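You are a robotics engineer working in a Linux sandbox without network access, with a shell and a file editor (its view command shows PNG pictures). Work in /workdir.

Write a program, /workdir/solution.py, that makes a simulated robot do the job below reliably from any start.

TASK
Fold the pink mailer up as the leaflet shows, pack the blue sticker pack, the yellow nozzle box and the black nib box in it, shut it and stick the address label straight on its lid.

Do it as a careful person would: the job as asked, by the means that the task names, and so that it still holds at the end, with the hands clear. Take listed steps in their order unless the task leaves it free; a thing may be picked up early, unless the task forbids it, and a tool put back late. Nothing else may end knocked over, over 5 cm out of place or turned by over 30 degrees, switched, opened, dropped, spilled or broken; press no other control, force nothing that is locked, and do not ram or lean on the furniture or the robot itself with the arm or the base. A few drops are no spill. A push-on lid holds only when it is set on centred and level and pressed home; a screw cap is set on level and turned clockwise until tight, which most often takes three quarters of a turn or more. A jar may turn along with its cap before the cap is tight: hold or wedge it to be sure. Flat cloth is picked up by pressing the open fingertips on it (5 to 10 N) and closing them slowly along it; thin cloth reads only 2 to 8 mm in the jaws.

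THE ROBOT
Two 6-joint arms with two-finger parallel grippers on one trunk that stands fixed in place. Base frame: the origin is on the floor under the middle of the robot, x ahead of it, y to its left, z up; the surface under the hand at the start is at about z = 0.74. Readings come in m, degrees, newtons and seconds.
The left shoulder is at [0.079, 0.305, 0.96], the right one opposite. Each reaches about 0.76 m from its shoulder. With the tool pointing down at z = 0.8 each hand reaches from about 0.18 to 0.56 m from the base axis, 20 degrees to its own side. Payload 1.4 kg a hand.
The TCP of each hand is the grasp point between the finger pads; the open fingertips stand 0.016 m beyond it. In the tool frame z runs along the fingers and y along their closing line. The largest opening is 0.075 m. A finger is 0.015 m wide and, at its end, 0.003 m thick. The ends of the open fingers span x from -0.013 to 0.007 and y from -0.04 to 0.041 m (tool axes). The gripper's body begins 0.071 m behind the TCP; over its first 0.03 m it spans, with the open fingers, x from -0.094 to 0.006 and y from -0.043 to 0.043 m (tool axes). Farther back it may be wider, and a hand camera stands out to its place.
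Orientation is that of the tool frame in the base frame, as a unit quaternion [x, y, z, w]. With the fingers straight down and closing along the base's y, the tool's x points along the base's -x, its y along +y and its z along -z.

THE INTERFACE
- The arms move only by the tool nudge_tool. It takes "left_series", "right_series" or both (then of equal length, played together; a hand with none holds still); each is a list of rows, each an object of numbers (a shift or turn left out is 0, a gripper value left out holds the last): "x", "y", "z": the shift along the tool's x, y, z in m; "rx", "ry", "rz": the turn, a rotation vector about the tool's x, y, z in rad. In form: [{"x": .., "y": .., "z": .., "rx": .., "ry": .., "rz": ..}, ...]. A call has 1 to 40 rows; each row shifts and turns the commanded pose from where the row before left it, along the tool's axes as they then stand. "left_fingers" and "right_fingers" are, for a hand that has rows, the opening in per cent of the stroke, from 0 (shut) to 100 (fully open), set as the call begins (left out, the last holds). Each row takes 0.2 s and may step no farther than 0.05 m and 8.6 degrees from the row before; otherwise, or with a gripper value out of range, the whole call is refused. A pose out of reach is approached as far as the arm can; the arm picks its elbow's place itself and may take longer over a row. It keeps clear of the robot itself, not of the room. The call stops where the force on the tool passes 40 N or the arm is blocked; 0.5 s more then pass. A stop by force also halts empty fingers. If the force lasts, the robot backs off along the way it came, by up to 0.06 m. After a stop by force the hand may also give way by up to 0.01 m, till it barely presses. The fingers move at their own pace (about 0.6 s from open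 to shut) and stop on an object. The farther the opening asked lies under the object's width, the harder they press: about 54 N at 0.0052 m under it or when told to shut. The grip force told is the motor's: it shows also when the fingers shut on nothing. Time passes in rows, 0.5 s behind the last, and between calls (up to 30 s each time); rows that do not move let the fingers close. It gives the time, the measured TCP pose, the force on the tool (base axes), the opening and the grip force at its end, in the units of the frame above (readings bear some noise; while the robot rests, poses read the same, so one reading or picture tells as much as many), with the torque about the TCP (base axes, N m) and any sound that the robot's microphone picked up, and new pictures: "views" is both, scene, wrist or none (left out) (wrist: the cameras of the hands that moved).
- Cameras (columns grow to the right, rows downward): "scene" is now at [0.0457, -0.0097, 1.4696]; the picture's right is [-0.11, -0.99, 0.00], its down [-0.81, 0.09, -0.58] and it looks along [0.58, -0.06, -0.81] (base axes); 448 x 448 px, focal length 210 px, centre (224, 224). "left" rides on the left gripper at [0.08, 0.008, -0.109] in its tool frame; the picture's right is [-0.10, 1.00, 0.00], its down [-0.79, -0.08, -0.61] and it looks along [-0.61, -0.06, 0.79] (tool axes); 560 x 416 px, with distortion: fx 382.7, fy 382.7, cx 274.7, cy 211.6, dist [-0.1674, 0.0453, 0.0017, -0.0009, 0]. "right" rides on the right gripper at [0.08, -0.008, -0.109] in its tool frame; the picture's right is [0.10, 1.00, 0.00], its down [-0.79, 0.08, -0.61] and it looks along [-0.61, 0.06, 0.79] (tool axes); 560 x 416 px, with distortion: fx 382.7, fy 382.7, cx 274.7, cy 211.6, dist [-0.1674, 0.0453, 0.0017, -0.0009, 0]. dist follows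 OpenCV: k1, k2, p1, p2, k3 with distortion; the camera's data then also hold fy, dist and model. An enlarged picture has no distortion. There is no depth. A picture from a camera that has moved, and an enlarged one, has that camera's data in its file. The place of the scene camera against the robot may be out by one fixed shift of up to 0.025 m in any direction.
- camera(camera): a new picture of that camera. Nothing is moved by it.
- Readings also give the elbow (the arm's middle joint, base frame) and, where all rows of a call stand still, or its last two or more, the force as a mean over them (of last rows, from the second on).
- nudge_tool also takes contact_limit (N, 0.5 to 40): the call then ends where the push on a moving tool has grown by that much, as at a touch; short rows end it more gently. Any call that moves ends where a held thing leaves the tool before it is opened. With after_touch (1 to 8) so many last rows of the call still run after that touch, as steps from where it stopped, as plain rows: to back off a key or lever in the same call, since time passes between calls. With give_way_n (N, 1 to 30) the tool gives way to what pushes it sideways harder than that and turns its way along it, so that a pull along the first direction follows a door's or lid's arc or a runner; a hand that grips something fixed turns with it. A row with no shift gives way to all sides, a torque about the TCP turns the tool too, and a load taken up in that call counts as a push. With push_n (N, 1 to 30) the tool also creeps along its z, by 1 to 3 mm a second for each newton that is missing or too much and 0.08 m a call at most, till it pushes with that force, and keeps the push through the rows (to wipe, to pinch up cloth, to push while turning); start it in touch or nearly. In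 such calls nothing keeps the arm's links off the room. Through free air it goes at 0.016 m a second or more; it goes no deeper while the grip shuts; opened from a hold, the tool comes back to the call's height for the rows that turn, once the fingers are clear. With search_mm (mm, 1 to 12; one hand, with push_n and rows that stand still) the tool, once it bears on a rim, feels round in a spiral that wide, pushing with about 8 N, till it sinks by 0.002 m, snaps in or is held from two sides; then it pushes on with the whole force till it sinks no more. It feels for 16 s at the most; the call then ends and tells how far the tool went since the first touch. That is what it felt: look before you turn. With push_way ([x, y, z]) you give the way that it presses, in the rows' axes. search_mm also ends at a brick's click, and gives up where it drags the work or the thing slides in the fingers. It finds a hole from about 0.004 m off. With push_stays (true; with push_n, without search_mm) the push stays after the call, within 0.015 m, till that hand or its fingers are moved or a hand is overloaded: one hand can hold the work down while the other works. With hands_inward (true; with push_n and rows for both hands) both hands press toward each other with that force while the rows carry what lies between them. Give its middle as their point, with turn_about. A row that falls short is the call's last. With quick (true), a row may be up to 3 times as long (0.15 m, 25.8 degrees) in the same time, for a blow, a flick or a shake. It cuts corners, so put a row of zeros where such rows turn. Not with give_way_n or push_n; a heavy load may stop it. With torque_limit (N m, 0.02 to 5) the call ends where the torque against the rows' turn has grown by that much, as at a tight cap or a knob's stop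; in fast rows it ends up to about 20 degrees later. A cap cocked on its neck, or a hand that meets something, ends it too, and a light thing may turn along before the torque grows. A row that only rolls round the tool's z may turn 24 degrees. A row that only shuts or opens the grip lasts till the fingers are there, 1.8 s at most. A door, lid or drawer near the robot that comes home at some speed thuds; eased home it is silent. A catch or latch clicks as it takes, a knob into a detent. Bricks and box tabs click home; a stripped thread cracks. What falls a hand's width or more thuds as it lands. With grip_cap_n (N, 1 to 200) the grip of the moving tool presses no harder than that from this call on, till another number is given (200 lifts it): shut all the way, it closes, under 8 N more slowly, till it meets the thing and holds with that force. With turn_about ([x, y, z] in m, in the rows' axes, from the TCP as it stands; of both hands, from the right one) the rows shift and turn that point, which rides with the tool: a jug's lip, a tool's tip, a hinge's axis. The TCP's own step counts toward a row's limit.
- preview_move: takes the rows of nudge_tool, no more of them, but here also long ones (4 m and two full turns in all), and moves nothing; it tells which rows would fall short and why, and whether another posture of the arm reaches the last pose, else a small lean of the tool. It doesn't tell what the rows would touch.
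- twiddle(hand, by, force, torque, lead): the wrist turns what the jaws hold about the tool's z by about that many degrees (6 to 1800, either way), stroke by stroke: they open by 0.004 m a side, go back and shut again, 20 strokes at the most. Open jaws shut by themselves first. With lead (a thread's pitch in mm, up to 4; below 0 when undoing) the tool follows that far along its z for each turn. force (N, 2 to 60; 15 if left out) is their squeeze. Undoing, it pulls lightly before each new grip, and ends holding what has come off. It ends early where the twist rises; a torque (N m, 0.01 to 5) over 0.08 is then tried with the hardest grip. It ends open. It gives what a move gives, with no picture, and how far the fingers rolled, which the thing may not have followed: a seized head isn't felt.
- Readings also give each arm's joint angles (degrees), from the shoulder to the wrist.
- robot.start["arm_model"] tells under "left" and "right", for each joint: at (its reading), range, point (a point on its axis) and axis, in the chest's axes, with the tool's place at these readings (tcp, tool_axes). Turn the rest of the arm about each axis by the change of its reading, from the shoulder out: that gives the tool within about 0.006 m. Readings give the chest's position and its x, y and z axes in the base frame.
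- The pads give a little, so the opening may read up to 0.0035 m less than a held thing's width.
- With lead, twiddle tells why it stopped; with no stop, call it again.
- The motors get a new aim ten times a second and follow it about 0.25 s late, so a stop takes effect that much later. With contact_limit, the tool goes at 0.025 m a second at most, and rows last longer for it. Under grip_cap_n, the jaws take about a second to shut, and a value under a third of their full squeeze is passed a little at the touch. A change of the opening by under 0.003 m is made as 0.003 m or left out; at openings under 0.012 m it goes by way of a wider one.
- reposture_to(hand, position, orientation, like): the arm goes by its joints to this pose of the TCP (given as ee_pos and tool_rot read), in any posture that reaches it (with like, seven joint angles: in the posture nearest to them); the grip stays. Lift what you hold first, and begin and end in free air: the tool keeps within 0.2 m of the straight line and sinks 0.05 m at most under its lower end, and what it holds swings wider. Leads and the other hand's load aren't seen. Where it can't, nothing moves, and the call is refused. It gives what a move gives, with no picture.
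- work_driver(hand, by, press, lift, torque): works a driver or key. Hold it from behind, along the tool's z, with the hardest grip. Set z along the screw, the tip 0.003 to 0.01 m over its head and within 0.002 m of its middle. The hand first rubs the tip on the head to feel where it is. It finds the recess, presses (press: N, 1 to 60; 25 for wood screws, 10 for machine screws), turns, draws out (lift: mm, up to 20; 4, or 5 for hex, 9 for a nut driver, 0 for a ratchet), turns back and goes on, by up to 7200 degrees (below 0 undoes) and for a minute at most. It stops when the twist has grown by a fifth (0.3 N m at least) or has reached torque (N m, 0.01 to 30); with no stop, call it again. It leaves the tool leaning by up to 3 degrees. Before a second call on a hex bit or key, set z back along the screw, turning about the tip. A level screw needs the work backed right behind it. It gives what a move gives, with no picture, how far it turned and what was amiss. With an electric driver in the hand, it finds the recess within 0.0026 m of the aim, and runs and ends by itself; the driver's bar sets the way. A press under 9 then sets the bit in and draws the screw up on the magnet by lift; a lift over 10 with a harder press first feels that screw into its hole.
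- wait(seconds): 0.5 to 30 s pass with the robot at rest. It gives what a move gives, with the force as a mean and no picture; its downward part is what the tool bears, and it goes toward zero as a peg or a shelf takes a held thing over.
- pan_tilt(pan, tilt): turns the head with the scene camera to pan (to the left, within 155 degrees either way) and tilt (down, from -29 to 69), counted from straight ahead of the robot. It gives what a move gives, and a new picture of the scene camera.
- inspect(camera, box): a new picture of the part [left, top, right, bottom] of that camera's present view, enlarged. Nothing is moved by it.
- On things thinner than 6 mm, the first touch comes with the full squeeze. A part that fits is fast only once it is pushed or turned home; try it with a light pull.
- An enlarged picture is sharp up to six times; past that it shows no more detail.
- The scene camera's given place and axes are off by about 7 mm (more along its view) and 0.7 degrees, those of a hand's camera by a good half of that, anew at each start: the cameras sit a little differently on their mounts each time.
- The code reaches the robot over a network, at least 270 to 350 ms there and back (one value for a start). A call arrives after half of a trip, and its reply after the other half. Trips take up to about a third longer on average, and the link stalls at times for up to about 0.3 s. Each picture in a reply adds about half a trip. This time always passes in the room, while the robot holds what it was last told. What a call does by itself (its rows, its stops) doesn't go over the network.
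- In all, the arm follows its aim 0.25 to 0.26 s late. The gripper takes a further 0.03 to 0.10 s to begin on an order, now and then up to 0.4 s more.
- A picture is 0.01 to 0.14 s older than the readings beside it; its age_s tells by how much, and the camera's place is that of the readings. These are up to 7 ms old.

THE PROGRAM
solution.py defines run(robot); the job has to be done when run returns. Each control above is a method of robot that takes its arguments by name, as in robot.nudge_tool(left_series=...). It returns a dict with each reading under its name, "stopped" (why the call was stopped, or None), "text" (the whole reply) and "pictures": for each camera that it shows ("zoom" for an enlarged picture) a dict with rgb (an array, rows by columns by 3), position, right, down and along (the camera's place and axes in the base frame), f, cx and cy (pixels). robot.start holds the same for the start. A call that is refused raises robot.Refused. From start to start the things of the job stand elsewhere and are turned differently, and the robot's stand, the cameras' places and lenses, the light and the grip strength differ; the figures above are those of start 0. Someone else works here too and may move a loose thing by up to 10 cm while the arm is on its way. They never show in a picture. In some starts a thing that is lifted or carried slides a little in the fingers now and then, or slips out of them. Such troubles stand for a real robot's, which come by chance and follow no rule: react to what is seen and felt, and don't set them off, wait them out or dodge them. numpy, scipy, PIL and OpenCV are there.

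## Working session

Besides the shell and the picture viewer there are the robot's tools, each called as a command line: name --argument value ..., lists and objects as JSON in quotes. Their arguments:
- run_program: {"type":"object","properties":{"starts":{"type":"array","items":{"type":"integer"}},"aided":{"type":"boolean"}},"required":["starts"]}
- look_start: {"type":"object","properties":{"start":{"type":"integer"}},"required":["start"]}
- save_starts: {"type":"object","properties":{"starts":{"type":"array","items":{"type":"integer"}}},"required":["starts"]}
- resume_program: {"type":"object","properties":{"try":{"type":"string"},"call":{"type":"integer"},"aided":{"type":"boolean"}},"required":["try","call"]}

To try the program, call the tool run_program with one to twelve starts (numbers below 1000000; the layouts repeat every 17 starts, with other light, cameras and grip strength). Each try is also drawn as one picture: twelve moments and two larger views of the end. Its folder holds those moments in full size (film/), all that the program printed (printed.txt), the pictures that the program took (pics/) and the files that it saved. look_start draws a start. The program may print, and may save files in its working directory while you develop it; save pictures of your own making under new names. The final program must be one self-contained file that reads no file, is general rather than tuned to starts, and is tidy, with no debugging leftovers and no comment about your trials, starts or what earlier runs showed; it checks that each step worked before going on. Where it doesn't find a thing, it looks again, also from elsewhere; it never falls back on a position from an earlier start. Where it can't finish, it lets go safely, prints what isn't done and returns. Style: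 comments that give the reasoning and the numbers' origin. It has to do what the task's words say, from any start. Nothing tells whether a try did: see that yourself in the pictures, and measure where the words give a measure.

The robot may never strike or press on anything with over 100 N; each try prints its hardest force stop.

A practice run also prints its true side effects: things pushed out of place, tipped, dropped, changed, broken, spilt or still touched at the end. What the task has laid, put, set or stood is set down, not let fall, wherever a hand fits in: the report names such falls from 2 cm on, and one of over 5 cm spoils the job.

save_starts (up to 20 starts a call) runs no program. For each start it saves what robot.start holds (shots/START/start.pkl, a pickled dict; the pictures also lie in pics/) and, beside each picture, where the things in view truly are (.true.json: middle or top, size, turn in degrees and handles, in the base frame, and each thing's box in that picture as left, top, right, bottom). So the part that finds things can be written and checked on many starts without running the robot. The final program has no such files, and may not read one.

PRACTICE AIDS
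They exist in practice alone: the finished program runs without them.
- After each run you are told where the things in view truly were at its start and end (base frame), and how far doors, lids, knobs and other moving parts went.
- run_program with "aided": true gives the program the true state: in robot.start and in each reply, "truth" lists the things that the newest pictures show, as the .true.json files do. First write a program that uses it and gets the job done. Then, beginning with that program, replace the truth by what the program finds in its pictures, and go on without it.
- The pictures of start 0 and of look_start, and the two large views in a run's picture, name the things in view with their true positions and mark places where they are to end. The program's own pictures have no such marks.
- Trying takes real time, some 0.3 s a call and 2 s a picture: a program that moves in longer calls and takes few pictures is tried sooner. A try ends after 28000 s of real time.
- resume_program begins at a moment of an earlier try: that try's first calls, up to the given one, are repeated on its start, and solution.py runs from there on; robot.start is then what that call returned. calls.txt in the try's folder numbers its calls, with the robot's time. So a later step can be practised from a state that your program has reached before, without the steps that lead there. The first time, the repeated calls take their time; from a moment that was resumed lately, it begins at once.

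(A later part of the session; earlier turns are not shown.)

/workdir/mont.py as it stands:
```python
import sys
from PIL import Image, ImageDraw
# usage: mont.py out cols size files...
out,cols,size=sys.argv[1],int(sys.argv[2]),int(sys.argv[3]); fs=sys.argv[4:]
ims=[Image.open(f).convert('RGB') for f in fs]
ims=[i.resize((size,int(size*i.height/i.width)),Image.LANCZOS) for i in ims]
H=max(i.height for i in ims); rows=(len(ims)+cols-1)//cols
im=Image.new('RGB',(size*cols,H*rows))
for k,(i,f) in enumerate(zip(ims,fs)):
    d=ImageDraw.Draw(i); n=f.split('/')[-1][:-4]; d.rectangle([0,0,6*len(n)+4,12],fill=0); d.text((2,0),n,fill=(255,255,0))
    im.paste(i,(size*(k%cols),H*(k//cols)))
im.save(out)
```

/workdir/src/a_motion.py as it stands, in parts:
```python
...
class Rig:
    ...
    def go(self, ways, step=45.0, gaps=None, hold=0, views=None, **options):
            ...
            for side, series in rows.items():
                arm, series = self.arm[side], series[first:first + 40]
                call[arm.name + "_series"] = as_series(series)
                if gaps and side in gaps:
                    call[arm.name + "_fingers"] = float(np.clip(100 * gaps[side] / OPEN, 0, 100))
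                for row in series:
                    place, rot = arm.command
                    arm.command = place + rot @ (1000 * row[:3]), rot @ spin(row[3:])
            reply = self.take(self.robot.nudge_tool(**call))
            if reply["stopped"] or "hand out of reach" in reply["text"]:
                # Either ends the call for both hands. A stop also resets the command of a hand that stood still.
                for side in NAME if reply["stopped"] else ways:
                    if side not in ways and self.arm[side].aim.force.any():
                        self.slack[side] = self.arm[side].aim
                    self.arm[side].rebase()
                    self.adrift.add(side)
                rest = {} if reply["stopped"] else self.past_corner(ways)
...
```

View /tmp/m5.png

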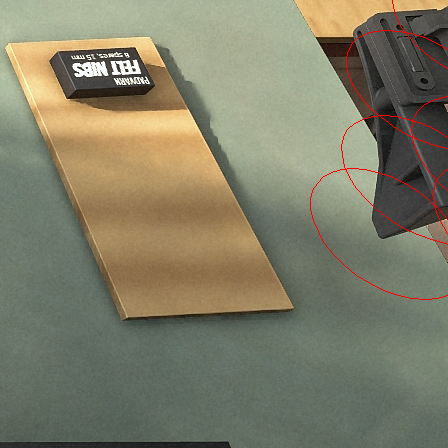

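```bash
cd /workdir; cat runs/075_start244/calls.txt | head -275 | cut -d' ' -f1,2,4 | sed 's/nudge_tool/n/; s/\.[0-9] / /' | paste -sd'|'; python3 mont.py /tmp/m3.png 5 360 runs/075_start244/pics/{014_scene,035_zoom,047_zoom,065_zoom,077_zoom,088_zoom,109_zoom,133_zoom,154_zoom,174_zoom,182_zoom,207_zoom,215_zoom,234_zoom,252_zoom,319_zoom}.png; ls runs/075_start244/pics | grep png | head -40 | paste -sd' '
```

```text
1 0 n|2 4 n|3 6 pan_tilt|4 10 n|5 12 n|6 15 n|7 18 n|8 21 n|9 24 n|10 28 n|11 28 camera|12 33 inspect|13 34 inspect|14 35 inspect|15 35 inspect|16 36 inspect|17 37 inspect|18 37 inspect|19 38 inspect|20 38 inspect|21 44 n|22 46 n|23 49 n|24 51 n|25 52 n|26 54 n|27 59 n|28 59 inspect|29 64 n|30 67 n|31 74 n|32 79 n|33 81 n|34 83 n|35 87 n|36 87 inspect|37 96 n|38 98 n|39 100 n|40 101 n|41 102 n|42 105 n|43 107 n|44 110 n|45 117 n|46 119 n|47 121 n|48 126 n|49 127 inspect|50 132 n|51 136 n|52 139 n|53 143 n|54 145 n|55 146 n|56 148 n|57 153 n|58 153 inspect|59 159 n|60 162 n|61 165 n|62 169 n|63 171 n|64 172 n|65 174 n|66 179 n|67 179 inspect|68 189 n|69 191 n|70 192 n|71 194 n|72 195 n|73 199 n|74 202 n|75 204 n|76 206 n|77 209 n|78 211 n|79 213 n|80 215 n|81 218 n|82 220 n|83 224 n|84 225 inspect|85 233 n|86 235 n|87 236 n|88 238 n|89 240 n|90 244 n|91 246 n|92 248 n|93 250 n|94 254 n|95 256 n|96 258 n|97 260 n|98 263 n|99 265 n|100 267 n|101 269 n|102 272 n|103 274 n|104 278 n|105 279 inspect|106 289 n|107 291 n|108 292 n|109 294 n|110 296 n|111 300 n|112 302 n|113 303 n|114 305 n|115 309 n|116 311 n|117 312 n|118 314 n|119 318 n|120 320 n|121 322 n|122 326 n|123 326 inspect|124 333 n|125 334 n|126 336 n|127 337 n|128 339 n|129 343 n|130 345 n|131 347 n|132 349 n|133 353 n|134 355 n|135 356 n|136 358 n|137 362 n|138 364 n|139 365 n|140 370 n|141 370 inspect|142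 378 n|143 380 n|144 382 n|145 383 n|146 386 n|147 390 n|148 390 inspect|149 397 n|150 398 n|151 400 n|152 401 n|153 403 n|154 407 n|155 409 n|156 411 n|157 413 n|158 414 n|159 418 n|160 420 n|161 422 n|162 424 n|163 428 n|164 430 n|165 431 n|166 433 n|167 434 reposture_to|168 435 n|169 436 reposture_to|170 440 n|171 440 inspect|172 448 n|173 450 n|174 452 n|175 453 n|176 455 n|177 459 n|178 460 inspect|179 466 n|180 468 n|181 469 n|182 471 n|183 473 n|184 477 n|185 479 n|186 481 n|187 482 n|188 486 n|189 487 n|190 491 n|191 494 n|192 497 n|193 499 n|194 503 n|195 503 inspect|196 511 n|197 512 n|198 514 n|199 515 n|200 517 n|201 521 n|202 523 n|203 525 n|204 526 n|205 532 n|206 534 n|207 537 n|208 540 n|209 543 n|210 545 n|211 550 n|212 550 inspect|213 556 n|214 558 n|215 559 n|216 561 n|217 563 n|218 565 n|219 567 n|220 568 n|221 570 n|222 572 n|223 574 n|224 576 n|225 578 n|226 580 n|227 581 n|228 583 n|229 587 n|230 591 n|231 593 n|232 595 n|233 596 n|234 598 n|235 600 n|236 603 n|237 604 n|238 607 n|239 609 n|240 611 n|241 613 n|242 615 n|243 617 n|244 619 n|245 620 n|246 623 n|247 625 n|248 627 n|249 628 n|250 630 n|251 633 n|252 637 n|253 640 n|254 643 n|255 644 n|256 646 n|257 648 n|258 650 n|259 652 n|260 654 n|261 656 n|262 658 n|263 659 n|264 662 n|265 664 n|266 666 n|267 669 n|268 671 n|269 673 n|270 674 n|271 675 reposture_to|272 676 n|273 677 reposture_to|274 681 n|275 681 inspect
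000_left.png 000_right.png 000_scene.png 003_scene.png 004_left.png 004_right.png 005_left.png 005_right.png 007_left.png 007_right.png 008_left.png 008_right.png 010_left.png 010_right.png 011_left.png 011_right.png 014_scene.png 015_zoom.png 017_zoom.png 018_zoom.png 019_zoom.png 020_zoom.png 021_zoom.png 022_zoom.png 023_zoom.png 024_zoom.png 035_zoom.png 047_zoom.png 065_zoom.png 077_zoom.png 088_zoom.png 109_zoom.png 133_zoom.png 154_zoom.png 174_zoom.png 182_zoom.png 207_zoom.png 215_zoom.png 234_zoom.png 252_zoom.png
```

View /tmp/m3.png

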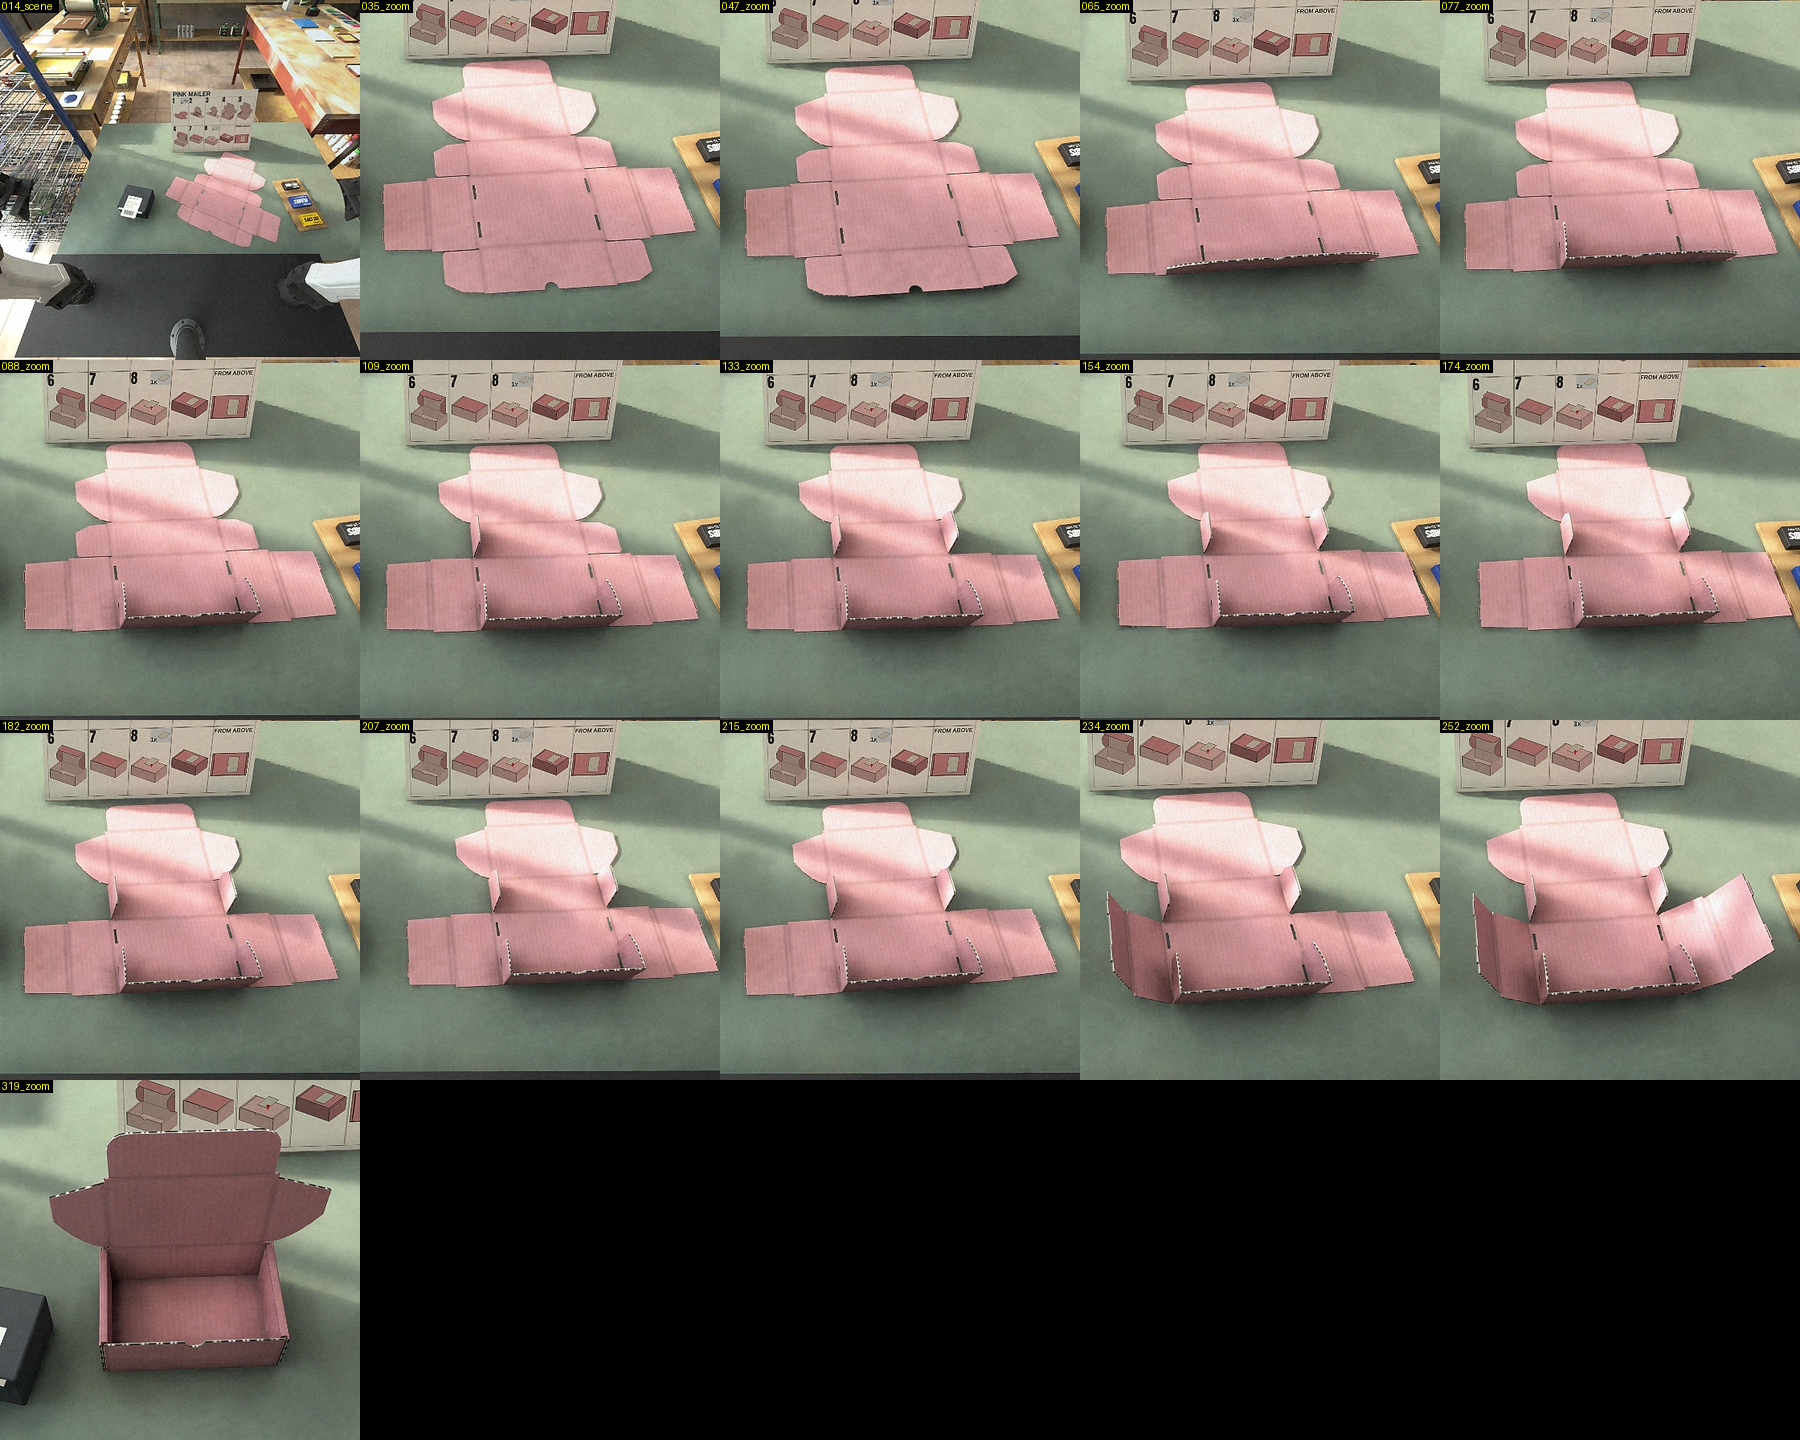

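```bash
cd /workdir; for d in runs/063* runs/067* runs/068* runs/07[0134]*; do [ -f $d/log.txt ] || continue; echo "## $d $(grep station $d/log.txt | sed 's/.*)) //')"; grep -E "\]touch|\]22 |\]hold " $d/log.txt | tail -n +2 | cut -c1-110 | sed 's/g[0-9]* / /g'; done
```

```text
## runs/063_start35 [366.   2.   0.] 0
[77]hold r(37,44,1.6)F(2,2,18) 
[79]touch l(-167,91,-0.8)F(2,5,8) 
[80]22 l(-153,92,18.1)F(-6,1,-3) r(37,44,1.6)F(1,1,16) Lbe=16
[94]hold l(-42,42,3.0)F(3,3,9) 
[96]touch r(166,91,0.6)F(0,-5,9) 
[97]22 r(151,92,20.1)F(5,2,-2) l(-43,41,2.8)F(1,1,11) Rbe=17 |-2,-1 y0 t0
[111]hold r(17,-10,2.6)F(2,2,19)  |-1,-1 y-0 t0
[113]touch l(-255,2,-1.8)F(-2,-3,7)  |-1,-1 y-0 t0
[114]22 l(-245,2,20.4)F(-6,1,-3) r(17,-10,2.5)F(3,-0,19) Li=6 Lo=2 Lt=6 |-1,-1 y-0 t0
[128]hold l(-16,-8,4.5)F(4,3,7) 
[130]touch r(254,1,-0.1)F(-0,3,9) 
[131]22 r(242,0,20.4)F(6,-1,-1) l(-18,-8,4.2)F(1,2,10) Ri=5 Ro=2 Rt=5 |-2,-1 y-0 t0
## runs/063_start60 [366. -58.   0.] 0
[70]hold r(37,41,2.1)F(-0,2,16) 
[72]touch l(-166,91,0.4)F(-1,-3,8) 
[73]22 l(-151,92,19.6)F(-4,0,-3) r(37,41,2.1)F(1,1,14) Lbe=16
[87]hold l(-36,42,2.2)F(-2,-0,16) 
[89]touch r(166,91,-0.3)F(1,-6,9) 
[90]22 r(154,92,20.0)F(7,-1,-1) l(-36,42,2.3)F(-3,-0,17) Rbe=18
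[104]hold r(15,-10,3.9)F(1,0,12) 
[106]touch l(-256,-0,-0.0)F(0,2,10) 
[107]22 l(-243,-0,20.4)F(-6,1,-2) r(15,-10,3.9)F(0,1,14) Li=5 Lo=2 Lt=5
[121]hold l(-15,-9,4.0)F(-1,-1,17) 
[123]touch r(255,2,-0.2)F(-1,-2,6) 
[124]22 r(247,2,21.5)F(7,0,-2) l(-14,-10,3.8)F(-2,-0,16) Ri=6 Ro=2 Rt=6
## runs/067_start27 [374. -40.   0.] 0
[78]hold r(42,39,1.5)F(-1,1,12) 
[80]touch l(-166,93,0.6)F(3,5,10) 
[81]22 l(-151,93,21.1)F(-4,2,-1) r(41,39,1.6)F(0,0,12) Lbe=17
[95]hold l(-37,45,2.5)F(-2,-2,17) 
[97]touch r(167,90,-0.4)F(1,-4,11) 
[98]22 r(155,90,18.0)F(7,-0,-1) l(-37,45,2.5)F(-3,-1,18) Rbe=16
[112]hold r(18,-12,2.3)F(-1,-1,12) 
[114]touch l(-256,2,-1.1)F(2,4,12) 
[115]22 l(-243,1,18.9)F(-6,0,-1) r(18,-12,2.6)F(-0,0,10) Li=5 Lo=3 Lt=5
[129]hold l(-14,-6,3.3)F(-3,1,22) 
[131]touch r(256,0,-1.4)F(-1,-2,12) 
[132]22 r(248,1,17.7)F(8,-0,-1) l(-14,-6,3.4)F(-3,0,22) Ri=4 Ro=2 Rt=5
## runs/067_start35 [366.   2.   0.] 0
[69]hold r(39,42,1.1)F(2,1,17) 
[71]touch l(-166,92,-1.1)F(2,5,11) 
[72]22 l(-153,93,16.5)F(-7,-0,-1) r(39,42,1.2)F(3,0,17) Lbe=15
[86]hold l(-38,44,2.3)F(-1,-1,16) 
[88]touch r(167,92,-0.2)F(-1,4,11) 
[89]22 r(152,91,19.1)F(5,0,-2) l(-38,44,2.3)F(-2,-1,16) Rbe=17
[103]hold r(18,-8,1.7)F(2,-0,23) 
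[105]touch l(-257,1,-1.9)F(1,-2,9) 
[106]22 l(-246,1,16.9)F(-5,4,-1) r(18,-8,1.9)F(3,-0,22) Li=4 Lo=3 Lt=4
[120]hold l(-17,-7,3.9)F(1,1,15) 
[122]touch r(256,2,-0.3)F(0,2,7) 
[123]22 r(243,0,20.6)F(7,-1,-2) l(-17,-8,3.9)F(-1,0,14) Ri=5 Ro=3 Rt=5
## runs/068_start21 [390.   2.   0.] 0
[78]hold r(39,41,2.1)F(2,-1,17) 
[80]touch l(-167,91,-0.3)F(-1,-4,8) 
[81]22 l(-154,91,17.7)F(-6,1,-1) r(39,41,2.3)F(1,-0,17) Lbe=15
[95]hold l(-42,41,1.4)F(-2,2,16) 
[97]touch r(166,91,0.0)F(3,-4,10) 
[98]22 r(153,91,18.5)F(6,-0,-2) l(-42,41,1.2)F(-2,2,16) Rbe=16
[112]hold r(14,-8,3.2)F(2,-2,18) 
[114]touch l(-258,1,-0.3)F(-1,-2,12) 
[115]22 l(-245,-0,19.6)F(-7,2,-2) r(14,-7,3.3)F(1,0,19) Li=5 Lo=2 Lt=5
[129]hold l(-20,-10,2.4)F(1,1,16) 
[131]touch r(256,0,-0.3)F(0,2,11) 
[132]22 r(246,0,20.7)F(7,-4,0) l(-20,-11,2.4)F(-1,1,16) Ri=5 Ro=2 Rt=6
## runs/068_start23 [ 366. -172.    0.] 4
[70]hold r(39,45,0.9)F(1,2,14) 
[72]touch l(-166,91,-1.1)F(1,1,7) 
[73]22 l(-151,92,20.4)F(-10,-5,1) r(39,45,0.9)F(0,1,14) Lbe=19
[92]hold r(39,43,0.7)F(2,2,16) 
[94]touch l(-167,91,-1.1)F(2,0,8) 
[95]22 l(-145,92,20.5)F(-10,-9,2) r(38,43,0.7)F(1,-0,16) Lbe=30
[98]touch l(-169,90,-0.8)F(4,5,8) Lbe=12
[99]22 l(-143,93,22.0)F(4,11,0) r(38,43,0.7)F(4,0,16) Lbe=32
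[102]touch l(-166,91,-1.0)F(5,5,10) Lbe=13
[103]22 l(-142,94,21.5)F(3,9,1) r(38,43,0.7)F(3,-1,16) Lbe=34
[110]hold r(38,43,0.7)F(2,-2,15) 
[122]hold l(-38,39,0.2)F(-4,-3,17) 
[124]touch r(165,91,-0.1)F(-0,-1,7) 
[125]22 r(153,92,19.1)F(7,2,-2) l(-38,39,0.4)F(-2,-2,17) Rbe=17
[139]hold r(14,-9,1.7)F(1,-2,15) 
[141]touch l(-256,-1,-0.7)F(0,-1,7) 
[142]22 l(-245,0,20.3)F(-3,7,-1) r(14,-9,1.7)F(1,0,15) Li=5 Lo=2 Lt=6
[156]hold l(-17,-12,1.4)F(-3,-3,20) 
[158]touch r(254,2,0.4)F(1,4,9) 
[159]22 r(245,0,19.7)F(6,-0,-1) l(-16,-12,1.6)F(-2,-1,18) Ri=5 Ro=2 Rt=5
## runs/070_start201 [366.   2.   0.] 0
## runs/070_start209 [366. -82.   0.] 0
[78]hold r(39,44,1.4)F(3,1,22) 
[80]touch l(-167,90,-0.4)F(-1,-3,11) 
[81]22 l(-153,91,17.7)F(-7,0,-0) r(39,44,1.4)F(3,1,22) Lbe=15
[95]hold l(-40,39,2.1)F(-3,-2,16) 
[97]touch r(165,91,0.0)F(2,-4,11) 
[98]22 r(152,91,19.0)F(6,4,-1) l(-40,39,2.2)F(-1,-1,17) Rbe=16
[112]hold r(16,-10,2.3)F(6,1,26) 
[114]touch l(-256,0,-1.3)F(-1,1,12) 
[115]22 l(-246,0,16.2)F(-6,-1,-2) r(16,-10,2.3)F(5,1,27) Li=4 Lo=3 Lt=4
[129]hold l(-16,-10,3.2)F(-3,-2,17) 
[131]touch r(255,1,-0.1)F(-0,-2,10) 
[132]22 r(244,0,21.1)F(6,1,-0) l(-16,-10,3.3)F(-2,-1,17) Ri=5 Ro=3 Rt=6
## runs/071_start218 [366.   2.   0.] 0
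[71]hold r(41,39,1.7)F(2,-2,15) 
[73]touch l(-166,92,-0.0)F(2,5,10) 
[74]22 l(-152,91,19.8)F(-6,-1,-2) r(41,40,1.8)F(3,-1,15) Lbe=18
[88]hold l(-37,42,3.1)F(-2,2,17) 
[90]touch r(165,90,0.0)F(1,-4,8) 
[91]22 r(154,91,19.4)F(6,1,-1) l(-37,42,3.1)F(-3,1,17) Rbe=17
[105]hold r(15,-11,2.9)F(2,-1,15) 
[107]touch l(-255,1,-0.5)F(0,-1,6) 
[108]22 l(-244,0,19.4)F(-6,1,-1) r(15,-11,3.0)F(0,-1,14) Li=5 Lo=3 Lt=5
[122]hold l(-14,-8,4.3)F(-1,-0,20) 
[124]touch r(255,1,-0.9)F(1,-2,9) 
[125]22 r(245,1,19.1)F(7,0,-2) l(-14,-8,4.2)F(-1,-1,19) Ri=5 Ro=2 Rt=5
## runs/071_start226 [366. -82.   0.] 0
[82]hold r(38,42,2.7)F(1,2,17) 
[84]touch l(-166,91,-0.4)F(3,3,8) 
[85]22 l(-153,91,17.9)F(-6,-0,-2) r(39,42,2.7)F(2,2,15) Lbe=16
[99]hold l(-38,42,1.7)F(-2,-2,16) 
[101]touch r(165,91,0.6)F(1,1,11) 
[102]22 r(152,91,19.5)F(7,-0,-1) l(-38,42,1.8)F(-2,-1,17) Rbe=17
[116]hold r(14,-11,3.7)F(1,-0,15) 
[118]touch l(-255,1,-1.2)F(0,1,6) 
[119]22 l(-245,1,19.3)F(-4,5,-2) r(14,-11,3.7)F(0,-0,15) Li=5 Lo=2 Lt=5
[133]hold l(-16,-8,3.1)F(-1,-1,15) 
[135]touch r(256,1,-0.1)F(1,-2,9) 
[136]22 r(244,1,19.8)F(7,0,-1) l(-15,-8,3.1)F(-0,-1,16) Ri=5 Ro=2 Rt=5
## runs/073_start249 [370.  50.   0.] 0
[70]hold r(40,43,1.0)F(2,-2,15) 
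[72]touch l(-166,91,0.2)F(1,-1,11) 
[73]22 l(-152,91,18.5)F(-5,1,-0) r(40,43,1.0)F(3,0,16) 
[87]hold l(-37,41,2.5)F(-1,-2,14) 
[89]touch r(166,91,-0.6)F(1,-3,8) 
[90]22 r(153,91,17.9)F(5,-0,-2) l(-37,42,2.6)F(-1,-1,15) 
[104]hold r(16,-9,2.1)F(1,-1,18) 
[106]touch l(-255,1,-0.2)F(-0,1,9) 
[107]22 l(-244,0,18.7)F(-7,-1,-1) r(16,-9,2.2)F(1,-1,19) 
[121]hold l(-14,-9,3.4)F(-2,1,18) 
[123]touch r(255,1,-1.3)F(-2,-1,5) 
[124]22 r(245,1,20.0)F(7,0,-1) l(-14,-10,3.3)F(-2,1,17) 
## runs/073_start254 [ 370. -142.    0.] 0
[70]hold r(40,42,2.4)F(-1,3,8) 
[72]touch l(-166,92,0.6)F(-1,-1,12) 
[73]22 l(-149,93,18.9)F(-6,2,-1) r(41,42,2.4)F(1,1,9) 
[87]hold l(-37,45,2.8)F(-0,1,17) 
[89]touch r(165,91,-0.9)F(-0,-1,9) 
[90]22 r(153,92,17.7)F(7,0,-1) l(-37,45,2.6)F(-1,-0,17) 
[104]hold r(18,-10,3.6)F(-1,-2,7) 
[106]touch l(-255,1,-0.2)F(2,5,10) 
[107]22 l(-241,-0,20.2)F(-6,-1,-1) r(20,-11,3.7)F(-0,1,8) 
[121]hold l(-14,-6,3.8)F(-2,-2,16) 
[123]touch r(255,1,-1.2)F(-0,-1,8) 
[124]22 r(245,1,17.7)F(7,1,0) l(-14,-6,4.0)F(-0,-0,17) 
## runs/074_start253 [370. -82.   0.] 0
[70]hold r(38,39,1.5)F(0,-0,15) 
[72]touch l(-167,91,-0.7)F(0,0,10) 
[73]22 l(-152,90,18.4)F(-6,1,-4) r(38,39,1.4)F(1,-0,17) 
[87]hold l(-37,38,2.3)F(2,2,14) 
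[89]touch r(166,90,-0.3)F(0,-4,10) 
[90]22 r(152,90,18.9)F(6,1,-3) l(-37,38,2.3)F(-1,1,16) 
[104]hold r(15,-12,2.4)F(1,-0,13) 
[106]touch l(-256,1,-1.1)F(-1,-2,7) 
[107]22 l(-245,1,19.5)F(-6,-1,-3) r(16,-12,2.5)F(0,1,12) 
[121]hold l(-14,-11,3.6)F(-1,-1,16) 
[123]touch r(255,1,-0.4)F(-1,-1,9) 
[124]22 r(244,1,19.1)F(7,0,-1) l(-14,-11,3.6)F(-2,-0,17) 
## runs/074_start257 [370. -70.   0.] 0
[87]hold r(37,43,2.2)F(0,3,15) 
[89]touch l(-166,91,0.2)F(2,6,8) 
[90]22 l(-152,91,18.4)F(-6,0,-1) r(37,43,2.3)F(2,2,14) 
[104]hold l(-39,42,0.6)F(0,1,17) 
[106]touch r(165,91,-0.6)F(-1,1,8) 
[107]22 r(153,91,18.5)F(6,0,-1) l(-39,42,0.6)F(-2,0,16) 
[121]hold r(15,-10,2.9)F(2,-1,18) 
[123]touch l(-256,1,-0.0)F(-0,-0,9) 
[124]22 l(-244,1,19.2)F(-6,1,-1) r(15,-10,2.9)F(2,-1,19) 
[138]hold l(-19,-8,2.2)F(-1,1,15) 
[140]touch r(255,2,-0.8)F(0,-3,6) 
[141]22 r(246,1,19.4)F(7,0,-0) l(-19,-9,2.0)F(-1,0,15) 
```

```bash
cd /workdir; for d in runs/067* runs/068* runs/07[01346]*; do [ -f $d/log.txt ] || continue; echo "## $d"; grep -E -B1 "!!" $d/log.txt | grep -vE "^--" | awk '/heard: click/{next} /!!/{print "   " substr(prev,1,28) " >> " $0} {prev=$0}' | sed -E 's/row [0-9]+: //; s/the arm would meet/meets/' | cut -c1-170; done
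```

```text
## runs/067_start27
   [167]light l(-103,29,29.4)F( >>   !! 168 stopped in row 1 (left hand): the held thing left the tool; the commanded pose is now the measured one
## runs/067_start35
   [181]eased r(103,30,32.4)F(- >>   !! 182 stopped in row 3 (right hand): the held thing left the tool; the commanded pose is now the measured one
       [229] blac [ 218. -306.] >>   !! 230 right short: row 3 (meets the robot's body; short by 0.003 m and 0.0 degrees)
## runs/068_start21
   [166]eased l(-102,24,33.0)F( >>   !! 167 stopped in row 3 (left hand): the held thing left the tool; the commanded pose is now the measured one
   [169]light l(-105,27,30.6)F( >>   !! 170 stopped in row 6 (left hand): the force on the tool passed its limit at 43 N 
     !! 170 stopped in row 6 (l >>   !! 172 stopped in row 8 (left hand): the force on the tool passed its limit at 40 N 
   [190]eased r(102,28,31.9)F(0 >>   !! 191 stopped in row 3 (right hand): the held thing left the tool; the commanded pose is now the measured one
## runs/068_start23
   [73]22 l(-151,92,20.4)F(-10, >>   !! 74 stopped in row 6 (left hand): the force on the tool passed its limit at 40 N 
   [193]eased l(-99,25,30.9)F(6 >>   !! 194 stopped in row 3 (left hand): the held thing left the tool; the commanded pose is now the measured one
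   [208]open l(-96,-41,78.3)F(- >>   !! 209 stopped in row 3 (left hand): the held thing left the tool; the commanded pose is now the measured one
     !! 209 stopped in row 3 (l >>   !! 210 stopped in row 3 (left hand): the held thing left the tool; the commanded pose is now the measured one
   [217]eased l(-100,24,28.5)F( >>   !! 218 stopped in row 3 (left hand): the held thing left the tool; the commanded pose is now the measured one
## runs/070_start201
## runs/070_start209
   [181]harder r(98,-43,75.7)F( >>   !! 182 stopped in row 5 (right hand): the held thing left the tool; the commanded pose is now the measured one
   [214]held r(504,69,25.9)F(0, >>   !! 215 right short: row 1 (the arm can't take that pose from this posture; short by 0.0 m and 3.0 degrees)
   [282]over r(63,-11,112.5)F(4 >>   !! 283 stopped in row 7 (right hand): the force on the tool passed its limit at 61 N 
   [306]ontop r(-216,5,66.6)F(4 >>   !! 307 right short: row 12 (meets the robot's body; short by 0.01 m and 0.0 degrees)
   [307]drawn r(-178,-91,64.4)F >>   !! 308 right short: row 1 (meets the robot's body; short by 0.006 m and 1.0 degrees)
       [314] blac [362. 244.] 1 >>   !! 316 stopped in row 20 (right hand): the force on the tool passed its limit at 48 N 
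     !! 316 stopped in row 20 ( >>   !! 317 stopped in row 10 (right hand): the force on the tool passed its limit at 48 N 
       [327] blac [362. 244.] 1 >>   !! 329 stopped in row 20 (right hand): the force on the tool passed its limit at 46 N 
     !! 329 stopped in row 20 ( >>   !! 330 stopped in row 10 (right hand): the force on the tool passed its limit at 44 N 
   [330]ontop r(-173,-49,82.9)F >>   !! 331 right short: row 8 (meets the robot's body; short by 0.008 m and 0.0 degrees)
   [331]drawn r(-182,-89,64.4)F >>   !! 332 right short: row 1 (meets the robot's body; short by 0.006 m and 1.0 degrees)
       [340] blac [362. 244.] 1 >>   !! 342 stopped in row 20 (right hand): the force on the tool passed its limit at 51 N 
   [343]ontop r(-159,-47,39.3)F >>   !! 344 right short: row 7 (meets the robot's body; short by 0.006 m and 0.0 degrees)
   [344]drawn r(-168,-49,57.1)F >>   !! 345 right short: row 1 (meets the robot's body; short by 0.004 m and 1.0 degrees)
       [353] blac [361. 244.] 1 >>   !! 355 stopped in row 20 (right hand): the force on the tool passed its limit at 48 N 
     !! 355 stopped in row 20 ( >>   !! 356 stopped in row 10 (right hand): the force on the tool passed its limit at 46 N 
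   [356]ontop r(-171,-48,84.2)F >>   !! 357 right short: row 7 (meets the robot's body; short by 0.007 m and 0.0 degrees)
   [357]drawn r(-180,-86,62.6)F >>   !! 358 right short: row 1 (meets the robot's body; short by 0.005 m and 1.0 degrees)
## runs/071_start218
## runs/071_start226
   [46]hold l(-2,26,-0.5)F(0,1, >>   !! 48 stopped in row 3 (right hand): the force on the tool passed its limit at 40 N 
## runs/073_start249
## runs/073_start254
   == raise the right side: cal >>   !! 136 left short: row 15 (joint 4 at its end (1 is at the shoulder); short by 0.004 m and 0.0 degrees)
## runs/074_start253
   [157]squeezed l(-104,25,33.7 >>   !! 159 left short: row 1 (the arm can't take that pose from this posture; short by 0.0 m and 5.0 degrees)
   [162]harder l(-98,-42,73.7)F >>   !! 163 stopped in row 2 (left hand): the force on the tool passed its limit at 40 N 
## runs/074_start257
   longer 1.2 -1.0 >>   !! 25 right short: row 1 (meets the robot's body; short by 0.004 m and 0.0 degrees)
   [51]hold l(-1,26,-1.9)F(-1,0 >>   !! 53 stopped in row 3 (right hand): the force on the tool passed its limit at 40 N 
   [190]squeezed r(104,30,35.3) >>   !! 192 right short: row 1 (the arm can't take that pose from this posture; short by 0.0 m and 5.0 degrees)
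   [193]twisted r(103,31,32.7)F >>   !! 194 stopped in row 9 (right hand): the force on the tool passed its limit at 41 N 
   [197]harder r(94,-40,74.6)F( >>   !! 198 stopped in row 5 (right hand): the held thing left the tool; the commanded pose is now the measured one
## runs/076_start246
   longer -1.7 0.5 >>   !! 23 left short: row 18 (meets the robot's body; short by 0.004 m and 0.0 degrees)
     !! 23 left short: row 18 ( >>   !! 24 left short: row 1 (meets the robot's body; short by 0.01 m and 2.0 degrees)
     !! 24 left short: row 1 (r >>   !! 25 left short: row 1 (meets the robot's body; short by 0.009 m and 1.0 degrees)
     !! 25 left short: row 1 (r >>   !! 26 left short: row 1 (meets the robot's body; short by 0.004 m and 0.0 degrees)
## runs/076_start250
```

```bash
cd /workdir; for d in runs/067* runs/068_start21 runs/07[134]*; do [ -f $d/log.txt ] || continue; echo "## $d"; grep -E "seen|blue|yell|blac|addr|glance" $d/log.txt | sed -E 's/moved.*share//; s/ +/ /g; s/seen \[[^]]*\] y[-0-9.]+//; s/err \[[^]]*\] [-0-9.]+//' | paste -sd'|' | cut -c1-1900; done
```

```text
## runs/067_start27
 [14] blue [ 416. -386.] 126 s0.97 | [16] yell [ 346. -435.] 126 s0.86 | [18] blac [ 484. -337.] 126 s0.70 | [20] addr [464. 356.] -33 s0.63 |  0.87|  0.89|  0.89 front:10|  0.82 front:80|  0.81 front earL:93|  0.84 front earR:96|  0.82 back earL:95|  0.83 back earR:93|  0.76 outerL:35 innerL:23 !innerL:23/7|  0.77 outerR:34 innerR:26|  0.65| [205] blue [386. -80.] -90 s0.00 | [207] blue [ 416. -387.] 125 s0.97 | [210] blue [ 415. -393.] 125 s0.97 |  0.63| [218] blue [420. 56.] 0 s0.76 | [218] yell [386. -80.] -90 s0.00 | [220] yell [ 348. -436.] 125 s0.86 | [223] yell [ 344. -444.] 125 s0.79 |  0.65| [231] yell [420. -0.] 0 s0.93 | [231] blac [416. 70.] 0 s0.33 | [233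] blac [ 484. -338.] 126 s0.70 | [236] blac [ 484. -345.] 125 s0.87 |  0.62| [244] blac [418. -52.] 0 s0.79 |  0.64 wingR:96|  0.68 wingL:98|  0.72 tuck:43|  0.73 lid:91 tuck:94| [295] addr [464. 356.] -33 s0.63 | [296] addr [460. 357.] -34 s0.79 | address label [-358. 52. 147.] -20.6 60| [308] addr [480. 360.] -29 s0.14 | address label [14.3 9.8 85. ] -1.6 2| address label [14.3 9.8 85. ] -1.6 2| address label [13.4 2.8 72. ] -1.6 2| address label [13.4 2.8 72. ] -1.6 2| address label [13.4 2.8 72. ] -1.6 2|  0.74 lid:91| [326] addr [413. -14.] -2 s0.71 
## runs/067_start35
 [14] blue [ 308. -330.] 69 s0.98 | [16] yell [ 388. -361.] 69 s0.84 | [18] blac [ 228. -298.] 70 s0.70 | [20] addr [402. 442.] 13 s0.74 |  0.90|  0.90 front:9|  0.79 front:78|  0.85 front earL:92|  0.84 front earR:90|  0.84 back earL:93|  0.81 back earR:91|  0.74 outerL:39 innerL:20|  0.73 outerR:39 innerR:25|  0.68| [196] blue [386. -82.] -89 s0.00 | [198] blue [ 308. -330.] 69 s0.98 | [201] blue [ 300. -330.] 69 s0.71 |  0.69| [209] blue [424. 55.] 0 s0.81 | [209] yell [386. -83.] -90 s0.00 | [211] yell [ 388. -361.] 69 s0.84 | [214] yell [ 380. -359.] 69 s0.77 |  0.71| [222] yell [424. -2.] 0 s0.93 | [222] blac [434. 60.] -24 s0.31 | [224] blac [ 228. -298.] 70 s0.72 | [229] blac [ 218. -306.] 69 s0.33 |  0.69| [237] blac [434. 60.] -18 s0.31 | [239] blac [ 228. -298.] 70 s0.72 |  0.70| [251] blac [434. 60.] -18 s0.32 | [253] blac [ 247. -298.] 66 s0.82 | [256] blac [ 238. -306.] 67 s0.34 |  0.72| [264] blac [433. -56.] 0 s0.79 |  0.68 wingR:95|  0.70 wingL:92|  0.69 tuck:44|  0.75 lid:91 tuck:94| [315] addr [402. 442.] 13 s0.74 | [316] addr [402. 446.] 13 s0.77 | address label [-443.9 -28.2 149. ] 15.1 59| [328] addr [418. 466.] 4 s0.08 | address label [13.7 10.3 85. ] 0.1 1| address label [14.7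 10.4 84. ] -0.9 2| address label [14. 4.3 72. ] -0.9 2| address label [14. 4.3 72. ] -0.9 2| address label [14.1 3.3 72. ] -0.9 2|  0.77 lid:91| [346] addr [421. -13.] -3 s0.72 
## runs/068_start21
 [14] blue [ 512. -379.] 17 s0.98 | [16] yell [ 488. -298.] 17 s0.94 | [18] blac [ 536. -460.] 17 s0.88 | [20] addr [533. 373.] 5 s0.79 |  0.78|  0.77|  0.78 front:11|  0.83 front:82|  0.87 front earL:96|  0.81 front earR:95|  0.77 back earL:100|  0.81 back earR:95|  0.73 outerL:42 innerL:22|  0.69 outerR:35 innerR:26|  0.67| [207] blue [394. -85.] -90 s0.00 | [209] blue [ 512. -379.] 17 s0.98 | [212] blue [ 512. -385.] 17 s0.96 |  0.67| [220] blue [428. 50.] -0 s0.80 | [220] yell [394. -84.] -90 s0.00 | [222] yell [ 488. -298.] 17 s0.93 | [225] yell [ 488. -304.] 17 s0.91 |  0.65| [233] yell [432. -7.] -0 s0.92 | [233] blac [404. 55.] 84 s0.26 | [235] blac [ 536. -459.] 17 s0.88 | [238] blac [ 538. -438.] 17 s0.69 |  0.65| [246] blac [426. -57.] -0 s0.82 |  0.66 wingR:99|  0.66 wingL:95|  0.70 tuck:44|  0.85 lid:92 tuck:94| [297] addr [533. 373.] 5 s0.79 | [298] addr [531. 375.] 5 s0.82 | address label [-379.8 102.9 149. ] 6.8 59| [310] addr [550. 357.] 5 s0.04 | address label [15.3 9.3 85. ] 0.8 2| address label [15.4 8.3 85. ] 0.8 2| address label [15.6 2.3 72. ] 0.8 4| address label [15.6 2.3 72. ] 0.8 4| address label [14.6 2.3 72. ] 0.8 2|  0.82 lid:91| [328] addr [422. -20.] -1 s0.74 
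## runs/071_start218
 [14] addr [740. -34.] 80 s0.40 | [15] addr [482. 404.] -27 s0.69 | [17] blue [ 545. -408.] 62 s0.98 | [19] yell [ 470. -368.] 62 s0.94 | [21] blac [ 620. -447.] 62 s0.80 |  0.87|  0.90 front:11|  0.83 front:78|  0.86 front earL:94|  0.88 front earR:97|  0.81 back earL:92|  0.76 back earR:107|  0.73 outerL:41 innerL:26 !innerL:26/16 !topL:0/17|  0.67 outerR:36 innerR:28 !topL:3/17|  0.78| [186] blue [386. -87.] -90 s0.00 | [188] blue [ 545. -408.] 62 s0.98 | [191] blue [ 540. -412.] 63 s0.96 | glance [0. 0.] -0.0 0.78|  0.76| [201] blue [420. 48.] 0 s0.76 | [201] yell [386. -86.] -90 s0.00 | [203] yell [ 470. -368.] 62 s0.91 | [206] yell [ 464. -374.] 62 s0.94 | glance [0. 0.] 0.1 0.76|  0.76| [216] yell [424. -8.] 0 s0.86 | [216] blac [412. 50.] -18 s0.28 | [218] blac [ 620. -447.] 62 s0.80 |  0.76| [226] blac [412. 49.] -18 s0.28 | [228] blac [ 584. -433.] 61 s0.90 | [231] blac [ 578. -444.] 61 s0.58 | glance [-0.1 0.1] -0.1 0.77|  0.77| [241] blac [412. -58.] 0 s0.46 |  0.78 wingR:99|  0.75 wingL:97|  0.73 tuck:47|  0.46 lid:3 tuck:11|  0.66 lid:4 tuck:83|  0.78 lid:92 tuck:86| [318] addr [482. 404.] -27 s0.69 | [319] addr [480. 409.] -27 s0.73 | address label [-409.9 60.6 148. ] -10.3 60| [331] addr [500. 414.] -20 s0.11 | glance [-0. -0.] -0.0 0.82| address label [15.7 11.6 86. ] -3.3 2| address label [15.7 10.6 86. ] -3.3 2| address label [15.8 3.6 72. ] -3.3 2| address label [15.8 3.6 72. ] -3.3 2| address label [15.8 3.6 72. ] -3.3 2|  0.83 lid:91| [350] addr [410. -18.] -5 s0.61 
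## runs/071_start226
 [14] addr [354. 292.] 12 s0.84 | [16] blue [ 561. -520.] 66 s0.98 | [18] yell [ 640. -555.] 66 s0.90 | [20] blac [ 483. -485.] 66 s0.71 |  0.89|  0.88|  0.89 front:10|  0.84 front:81|  0.84 front earL:95|  0.81 front earR:96|  0.78 back earL:103|  0.84 back earR:95|  0.72 outerL:36 innerL:23|  0.76 outerR:38 innerR:28|  0.66| [202] blue [387. -85.] -90 s0.00 | [204] blue [ 561. -520.] 66 s0.98 |  0.69| [212] blue [387. -85.] -90 s0.00 | [214] blue [ 530. -506.] 69 s0.98 | [217] blue [ 526. -508.] 69 s0.96 | glance [-0. 0.1] 0.0 0.69|  0.67| [227] blue [417. 47.] 0 s0.79 | [227] yell [387. -85.] -90 s0.00 | [229] yell [ 640. -555.] 66 s0.88 |  0.68| [236] yell [387. -85.] -90 s0.00 | [238] yell [ 554. -516.] 67 s0.83 |  0.65| [246] yell [387. -85.] -90 s0.00 | [248] yell [ 534. -508.] 67 s0.83 | [251] yell [ 530. -509.] 67 s0.86 | glance [-0.1 0.1] -0.0 0.66|  0.65| [261] yell [415. -9.] 0 s0.91 | [261] blac [437. 53.] -90 s0.23 | [263] blac [ 464. -476.] 67 s0.59 | [266] blac [ 456. -486.] 66 s0.55 | glance [-0.2 -0.1] 0.0 0.65|  0.64| [276] blac [415. -62.] 1 s0.74 |  0.67 wingR:93|  0.70 wingL:94|  0.71 tuck:41|  0.77 lid:91 tuck:95| [327] addr [354. 292.] 12 s0.84 | [328] addr [354. 298.] 12 s0.82 | address label [-304.1 -54.6 151. ] 12.4 59| [340] addr [370. 318.] 17 s0.09 | glance [-0.1 0.2] -0.0 0.76| address label [19.4 11.7 85. ] 0.4 3| address label [19.4 11.7 85. ] 0.4 3| address label [19.5 4.7 72. ] 0.4 3| address label [19.5 4.7 72. ] 0.4 3| address label [19.5 4.7 72. ] 0.4 2|  0.79 lid:92| [359] addr [416. -30.] -0 s0.71 
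## runs/073_start249
 [14] addr [477. 409.] 29 s0.75 | [16] blue [ 366. -363.] 14 s0.97 | [18] yell [ 347. -281.] 14 s0.87 | [20] blac [ 386. -444.] 14 s0.86 |  0.88|  0.90 front:11|  0.78 front:81|  0.79 front earL:96|  0.80 front earR:90|  0.77 back earL:97|  0.79 back earR:95|  0.72 outerL:38 innerL:19|  0.73 outerR:42 innerR:23|  0.58| [183] blue [387. -84.] -91 s0.00 | [185] blue [ 366. -363.] 14 s0.96 | [188] blue [ 357. -368.] 14 s0.95 | glance [0.1 0. ] -0.0 0.58|  0.57| [198] blue [428. 53.] -1 s0.78 | [198] yell [388. -83.] -91 s0.00 | [200] yell [ 347. -281.] 14 s0.86 | [203] yell [ 339. -285.] 14 s0.94 | glance [ 0.1 -0.1] 0.0 0.57|  0.58| [213] yell [426. -3.] -1 s0.93 | [213] blac [402. 57.] -91 s0.33 | [215] blac [ 386. -444.] 14 s0.88 | [218] blac [ 376. -452.] 14 s0.91 | glance [ 0. -0.] -0.0 0.56|  0.58| [228] blac [424. -56.] -1 s0.67 |  0.61 wingR:97|  0.64 wingL:96|  0.64 tuck:45|  0.74 lid:93 tuck:86| [280] addr [477. 409.] 29 s0.72 | [281] addr [476. 412.] 29 s0.80 | [292] addr [486. 432.] 38 s0.08 | glance [-0. 0.1] 0.0 0.77|  0.73 lid:93| [306] addr [415. -17.] -1 s0.72 
## runs/073_start254
 [14] addr [445. 232.] 7 s0.80 | [16] blue [ 503. -564.] 141 s0.98 | [18] yell [ 556. -498.] 141 s0.94 | [20] blac [ 449. -628.] 142 s0.78 |  0.89|  0.89 front:12|  0.85 front:80|  0.84 front earL:98|  0.83 front earR:95|  0.83 back earL:97|  0.84 back earR:91|  0.81 outerL:33 innerL:20|  0.77 outerR:35 innerR:26|  0.76 back:0|  0.77 back:-0|  0.79 back:-0
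## runs/074_start253
 [14] addr [371. 288.] 25 s0.72 | [16] blue [ 460. -500.] 131 s0.96 | [18] yell [ 526. -444.] 131 s0.95 | [20] blac [ 395. -554.] 131 s0.90 |  0.89|  0.89 front:10|  0.75 front:81|  0.83 front earL:95|  0.80 front earR:97|  0.77 back earL:99|  0.73 back earR:92|  0.65 outerL:36 innerL:26|  0.61 outerR:36 innerR:25|  0.70| [195] blue [388. -80.] -91 s0.00 | [197] blue [ 460. -500.] 131 s0.96 | [200] blue [ 458. -502.] 131 s0.96 | glance [0.1 0.2] -0.0 0.7|  0.69| [210] blue [422. 56.] -1 s0.68 | [210] yell [388. -80.] -91 s0.00 | [212] yell [ 526. -446.] 131 s0.95 | [215] yell [ 524. -448.] 131 s0.86 | glance [-0. 0.] 0.0 0.7|  0.69| [225] yell [418. 0.] -1 s0.73 | [225] blac [412. 64.] -1 s0.23 | [227] blac [ 395. -554.] 131 s0.90 | [230] blac [ 392. -556.] 131 s0.88 | glance [-0. 0.] -0.0 0.7|  0.68| [240] blac [418. -51.] -1 s0.68 |  0.73 wingR:97|  0.66 wingL:98|  0.70 tuck:52|  0.76 lid:94 tuck:83| [292] addr [371. 288.] 25 s0.72 | [293] addr [370. 293.] 25 s0.67 | [304] addr [383. 313.] 34 s0.14 | glance [-0. 0.2] -0.0 0.77|  0.76 lid:94| [318] addr [414. -13.] -3 s0.67 
## runs/074_start257
 [14] addr [316. 292.] 17 s0.81 | [16] blue [ 432. -474.] 0 s0.98 | [18] yell [ 432. -390.] 0 s0.96 | [20] blac [ 430. -556.] 1 s0.74 |  0.90|  0.87|  0.84 front:11|  0.86 front:81|  0.83 front earL:95|  0.84 front earR:96|  0.81 back earL:98|  0.82 back earR:91|  0.80 outerL:45 innerL:14|  0.76 outerR:43 innerR:15|  0.69| [215] blue [387. -94.] -89 s0.00 | [217] blue [ 432. -474.] 0 s0.98 | [220] blue [ 430. -480.] 0 s0.95 | glance [ 0. -0.1] 0.0 0.7|  0.70| [230] blue [419. 42.] 1 s0.80 | [230] yell [387. -94.] -89 s0.00 | [232] yell [ 445. -396.] 19 s0.96 | [235] yell [ 443. -402.] 19 s0.95 | glance [-0. -0.1] -0.1 0.7|  0.69| [245] yell [423. -16.] 2 s0.94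 | [245] blac [393. 44.] 86 s0.27 | [247] blac [ 431. -556.] 2 s0.76 | [250] blac [ 429. -564.] 1 s0.67 | glance [ 0. -0.] -0.0 0.69|  0.68| [260] blac [419. -68.] 1 s0.70 |  0.68 wingR:94|  0.75 wingL:94|  0.70 tuck:49|  0.83 lid:94 tuck:84| [312] addr [316. 292.] 17 s0.81 | [313] addr [314. 294.] 17 s0.75 | [324] addr [328. 314.] 8 s0.13 | glance [0. 0.] 0.0 0.81|  0.82 lid:94| [338] addr [407. -34.] -0 s0.75 
```

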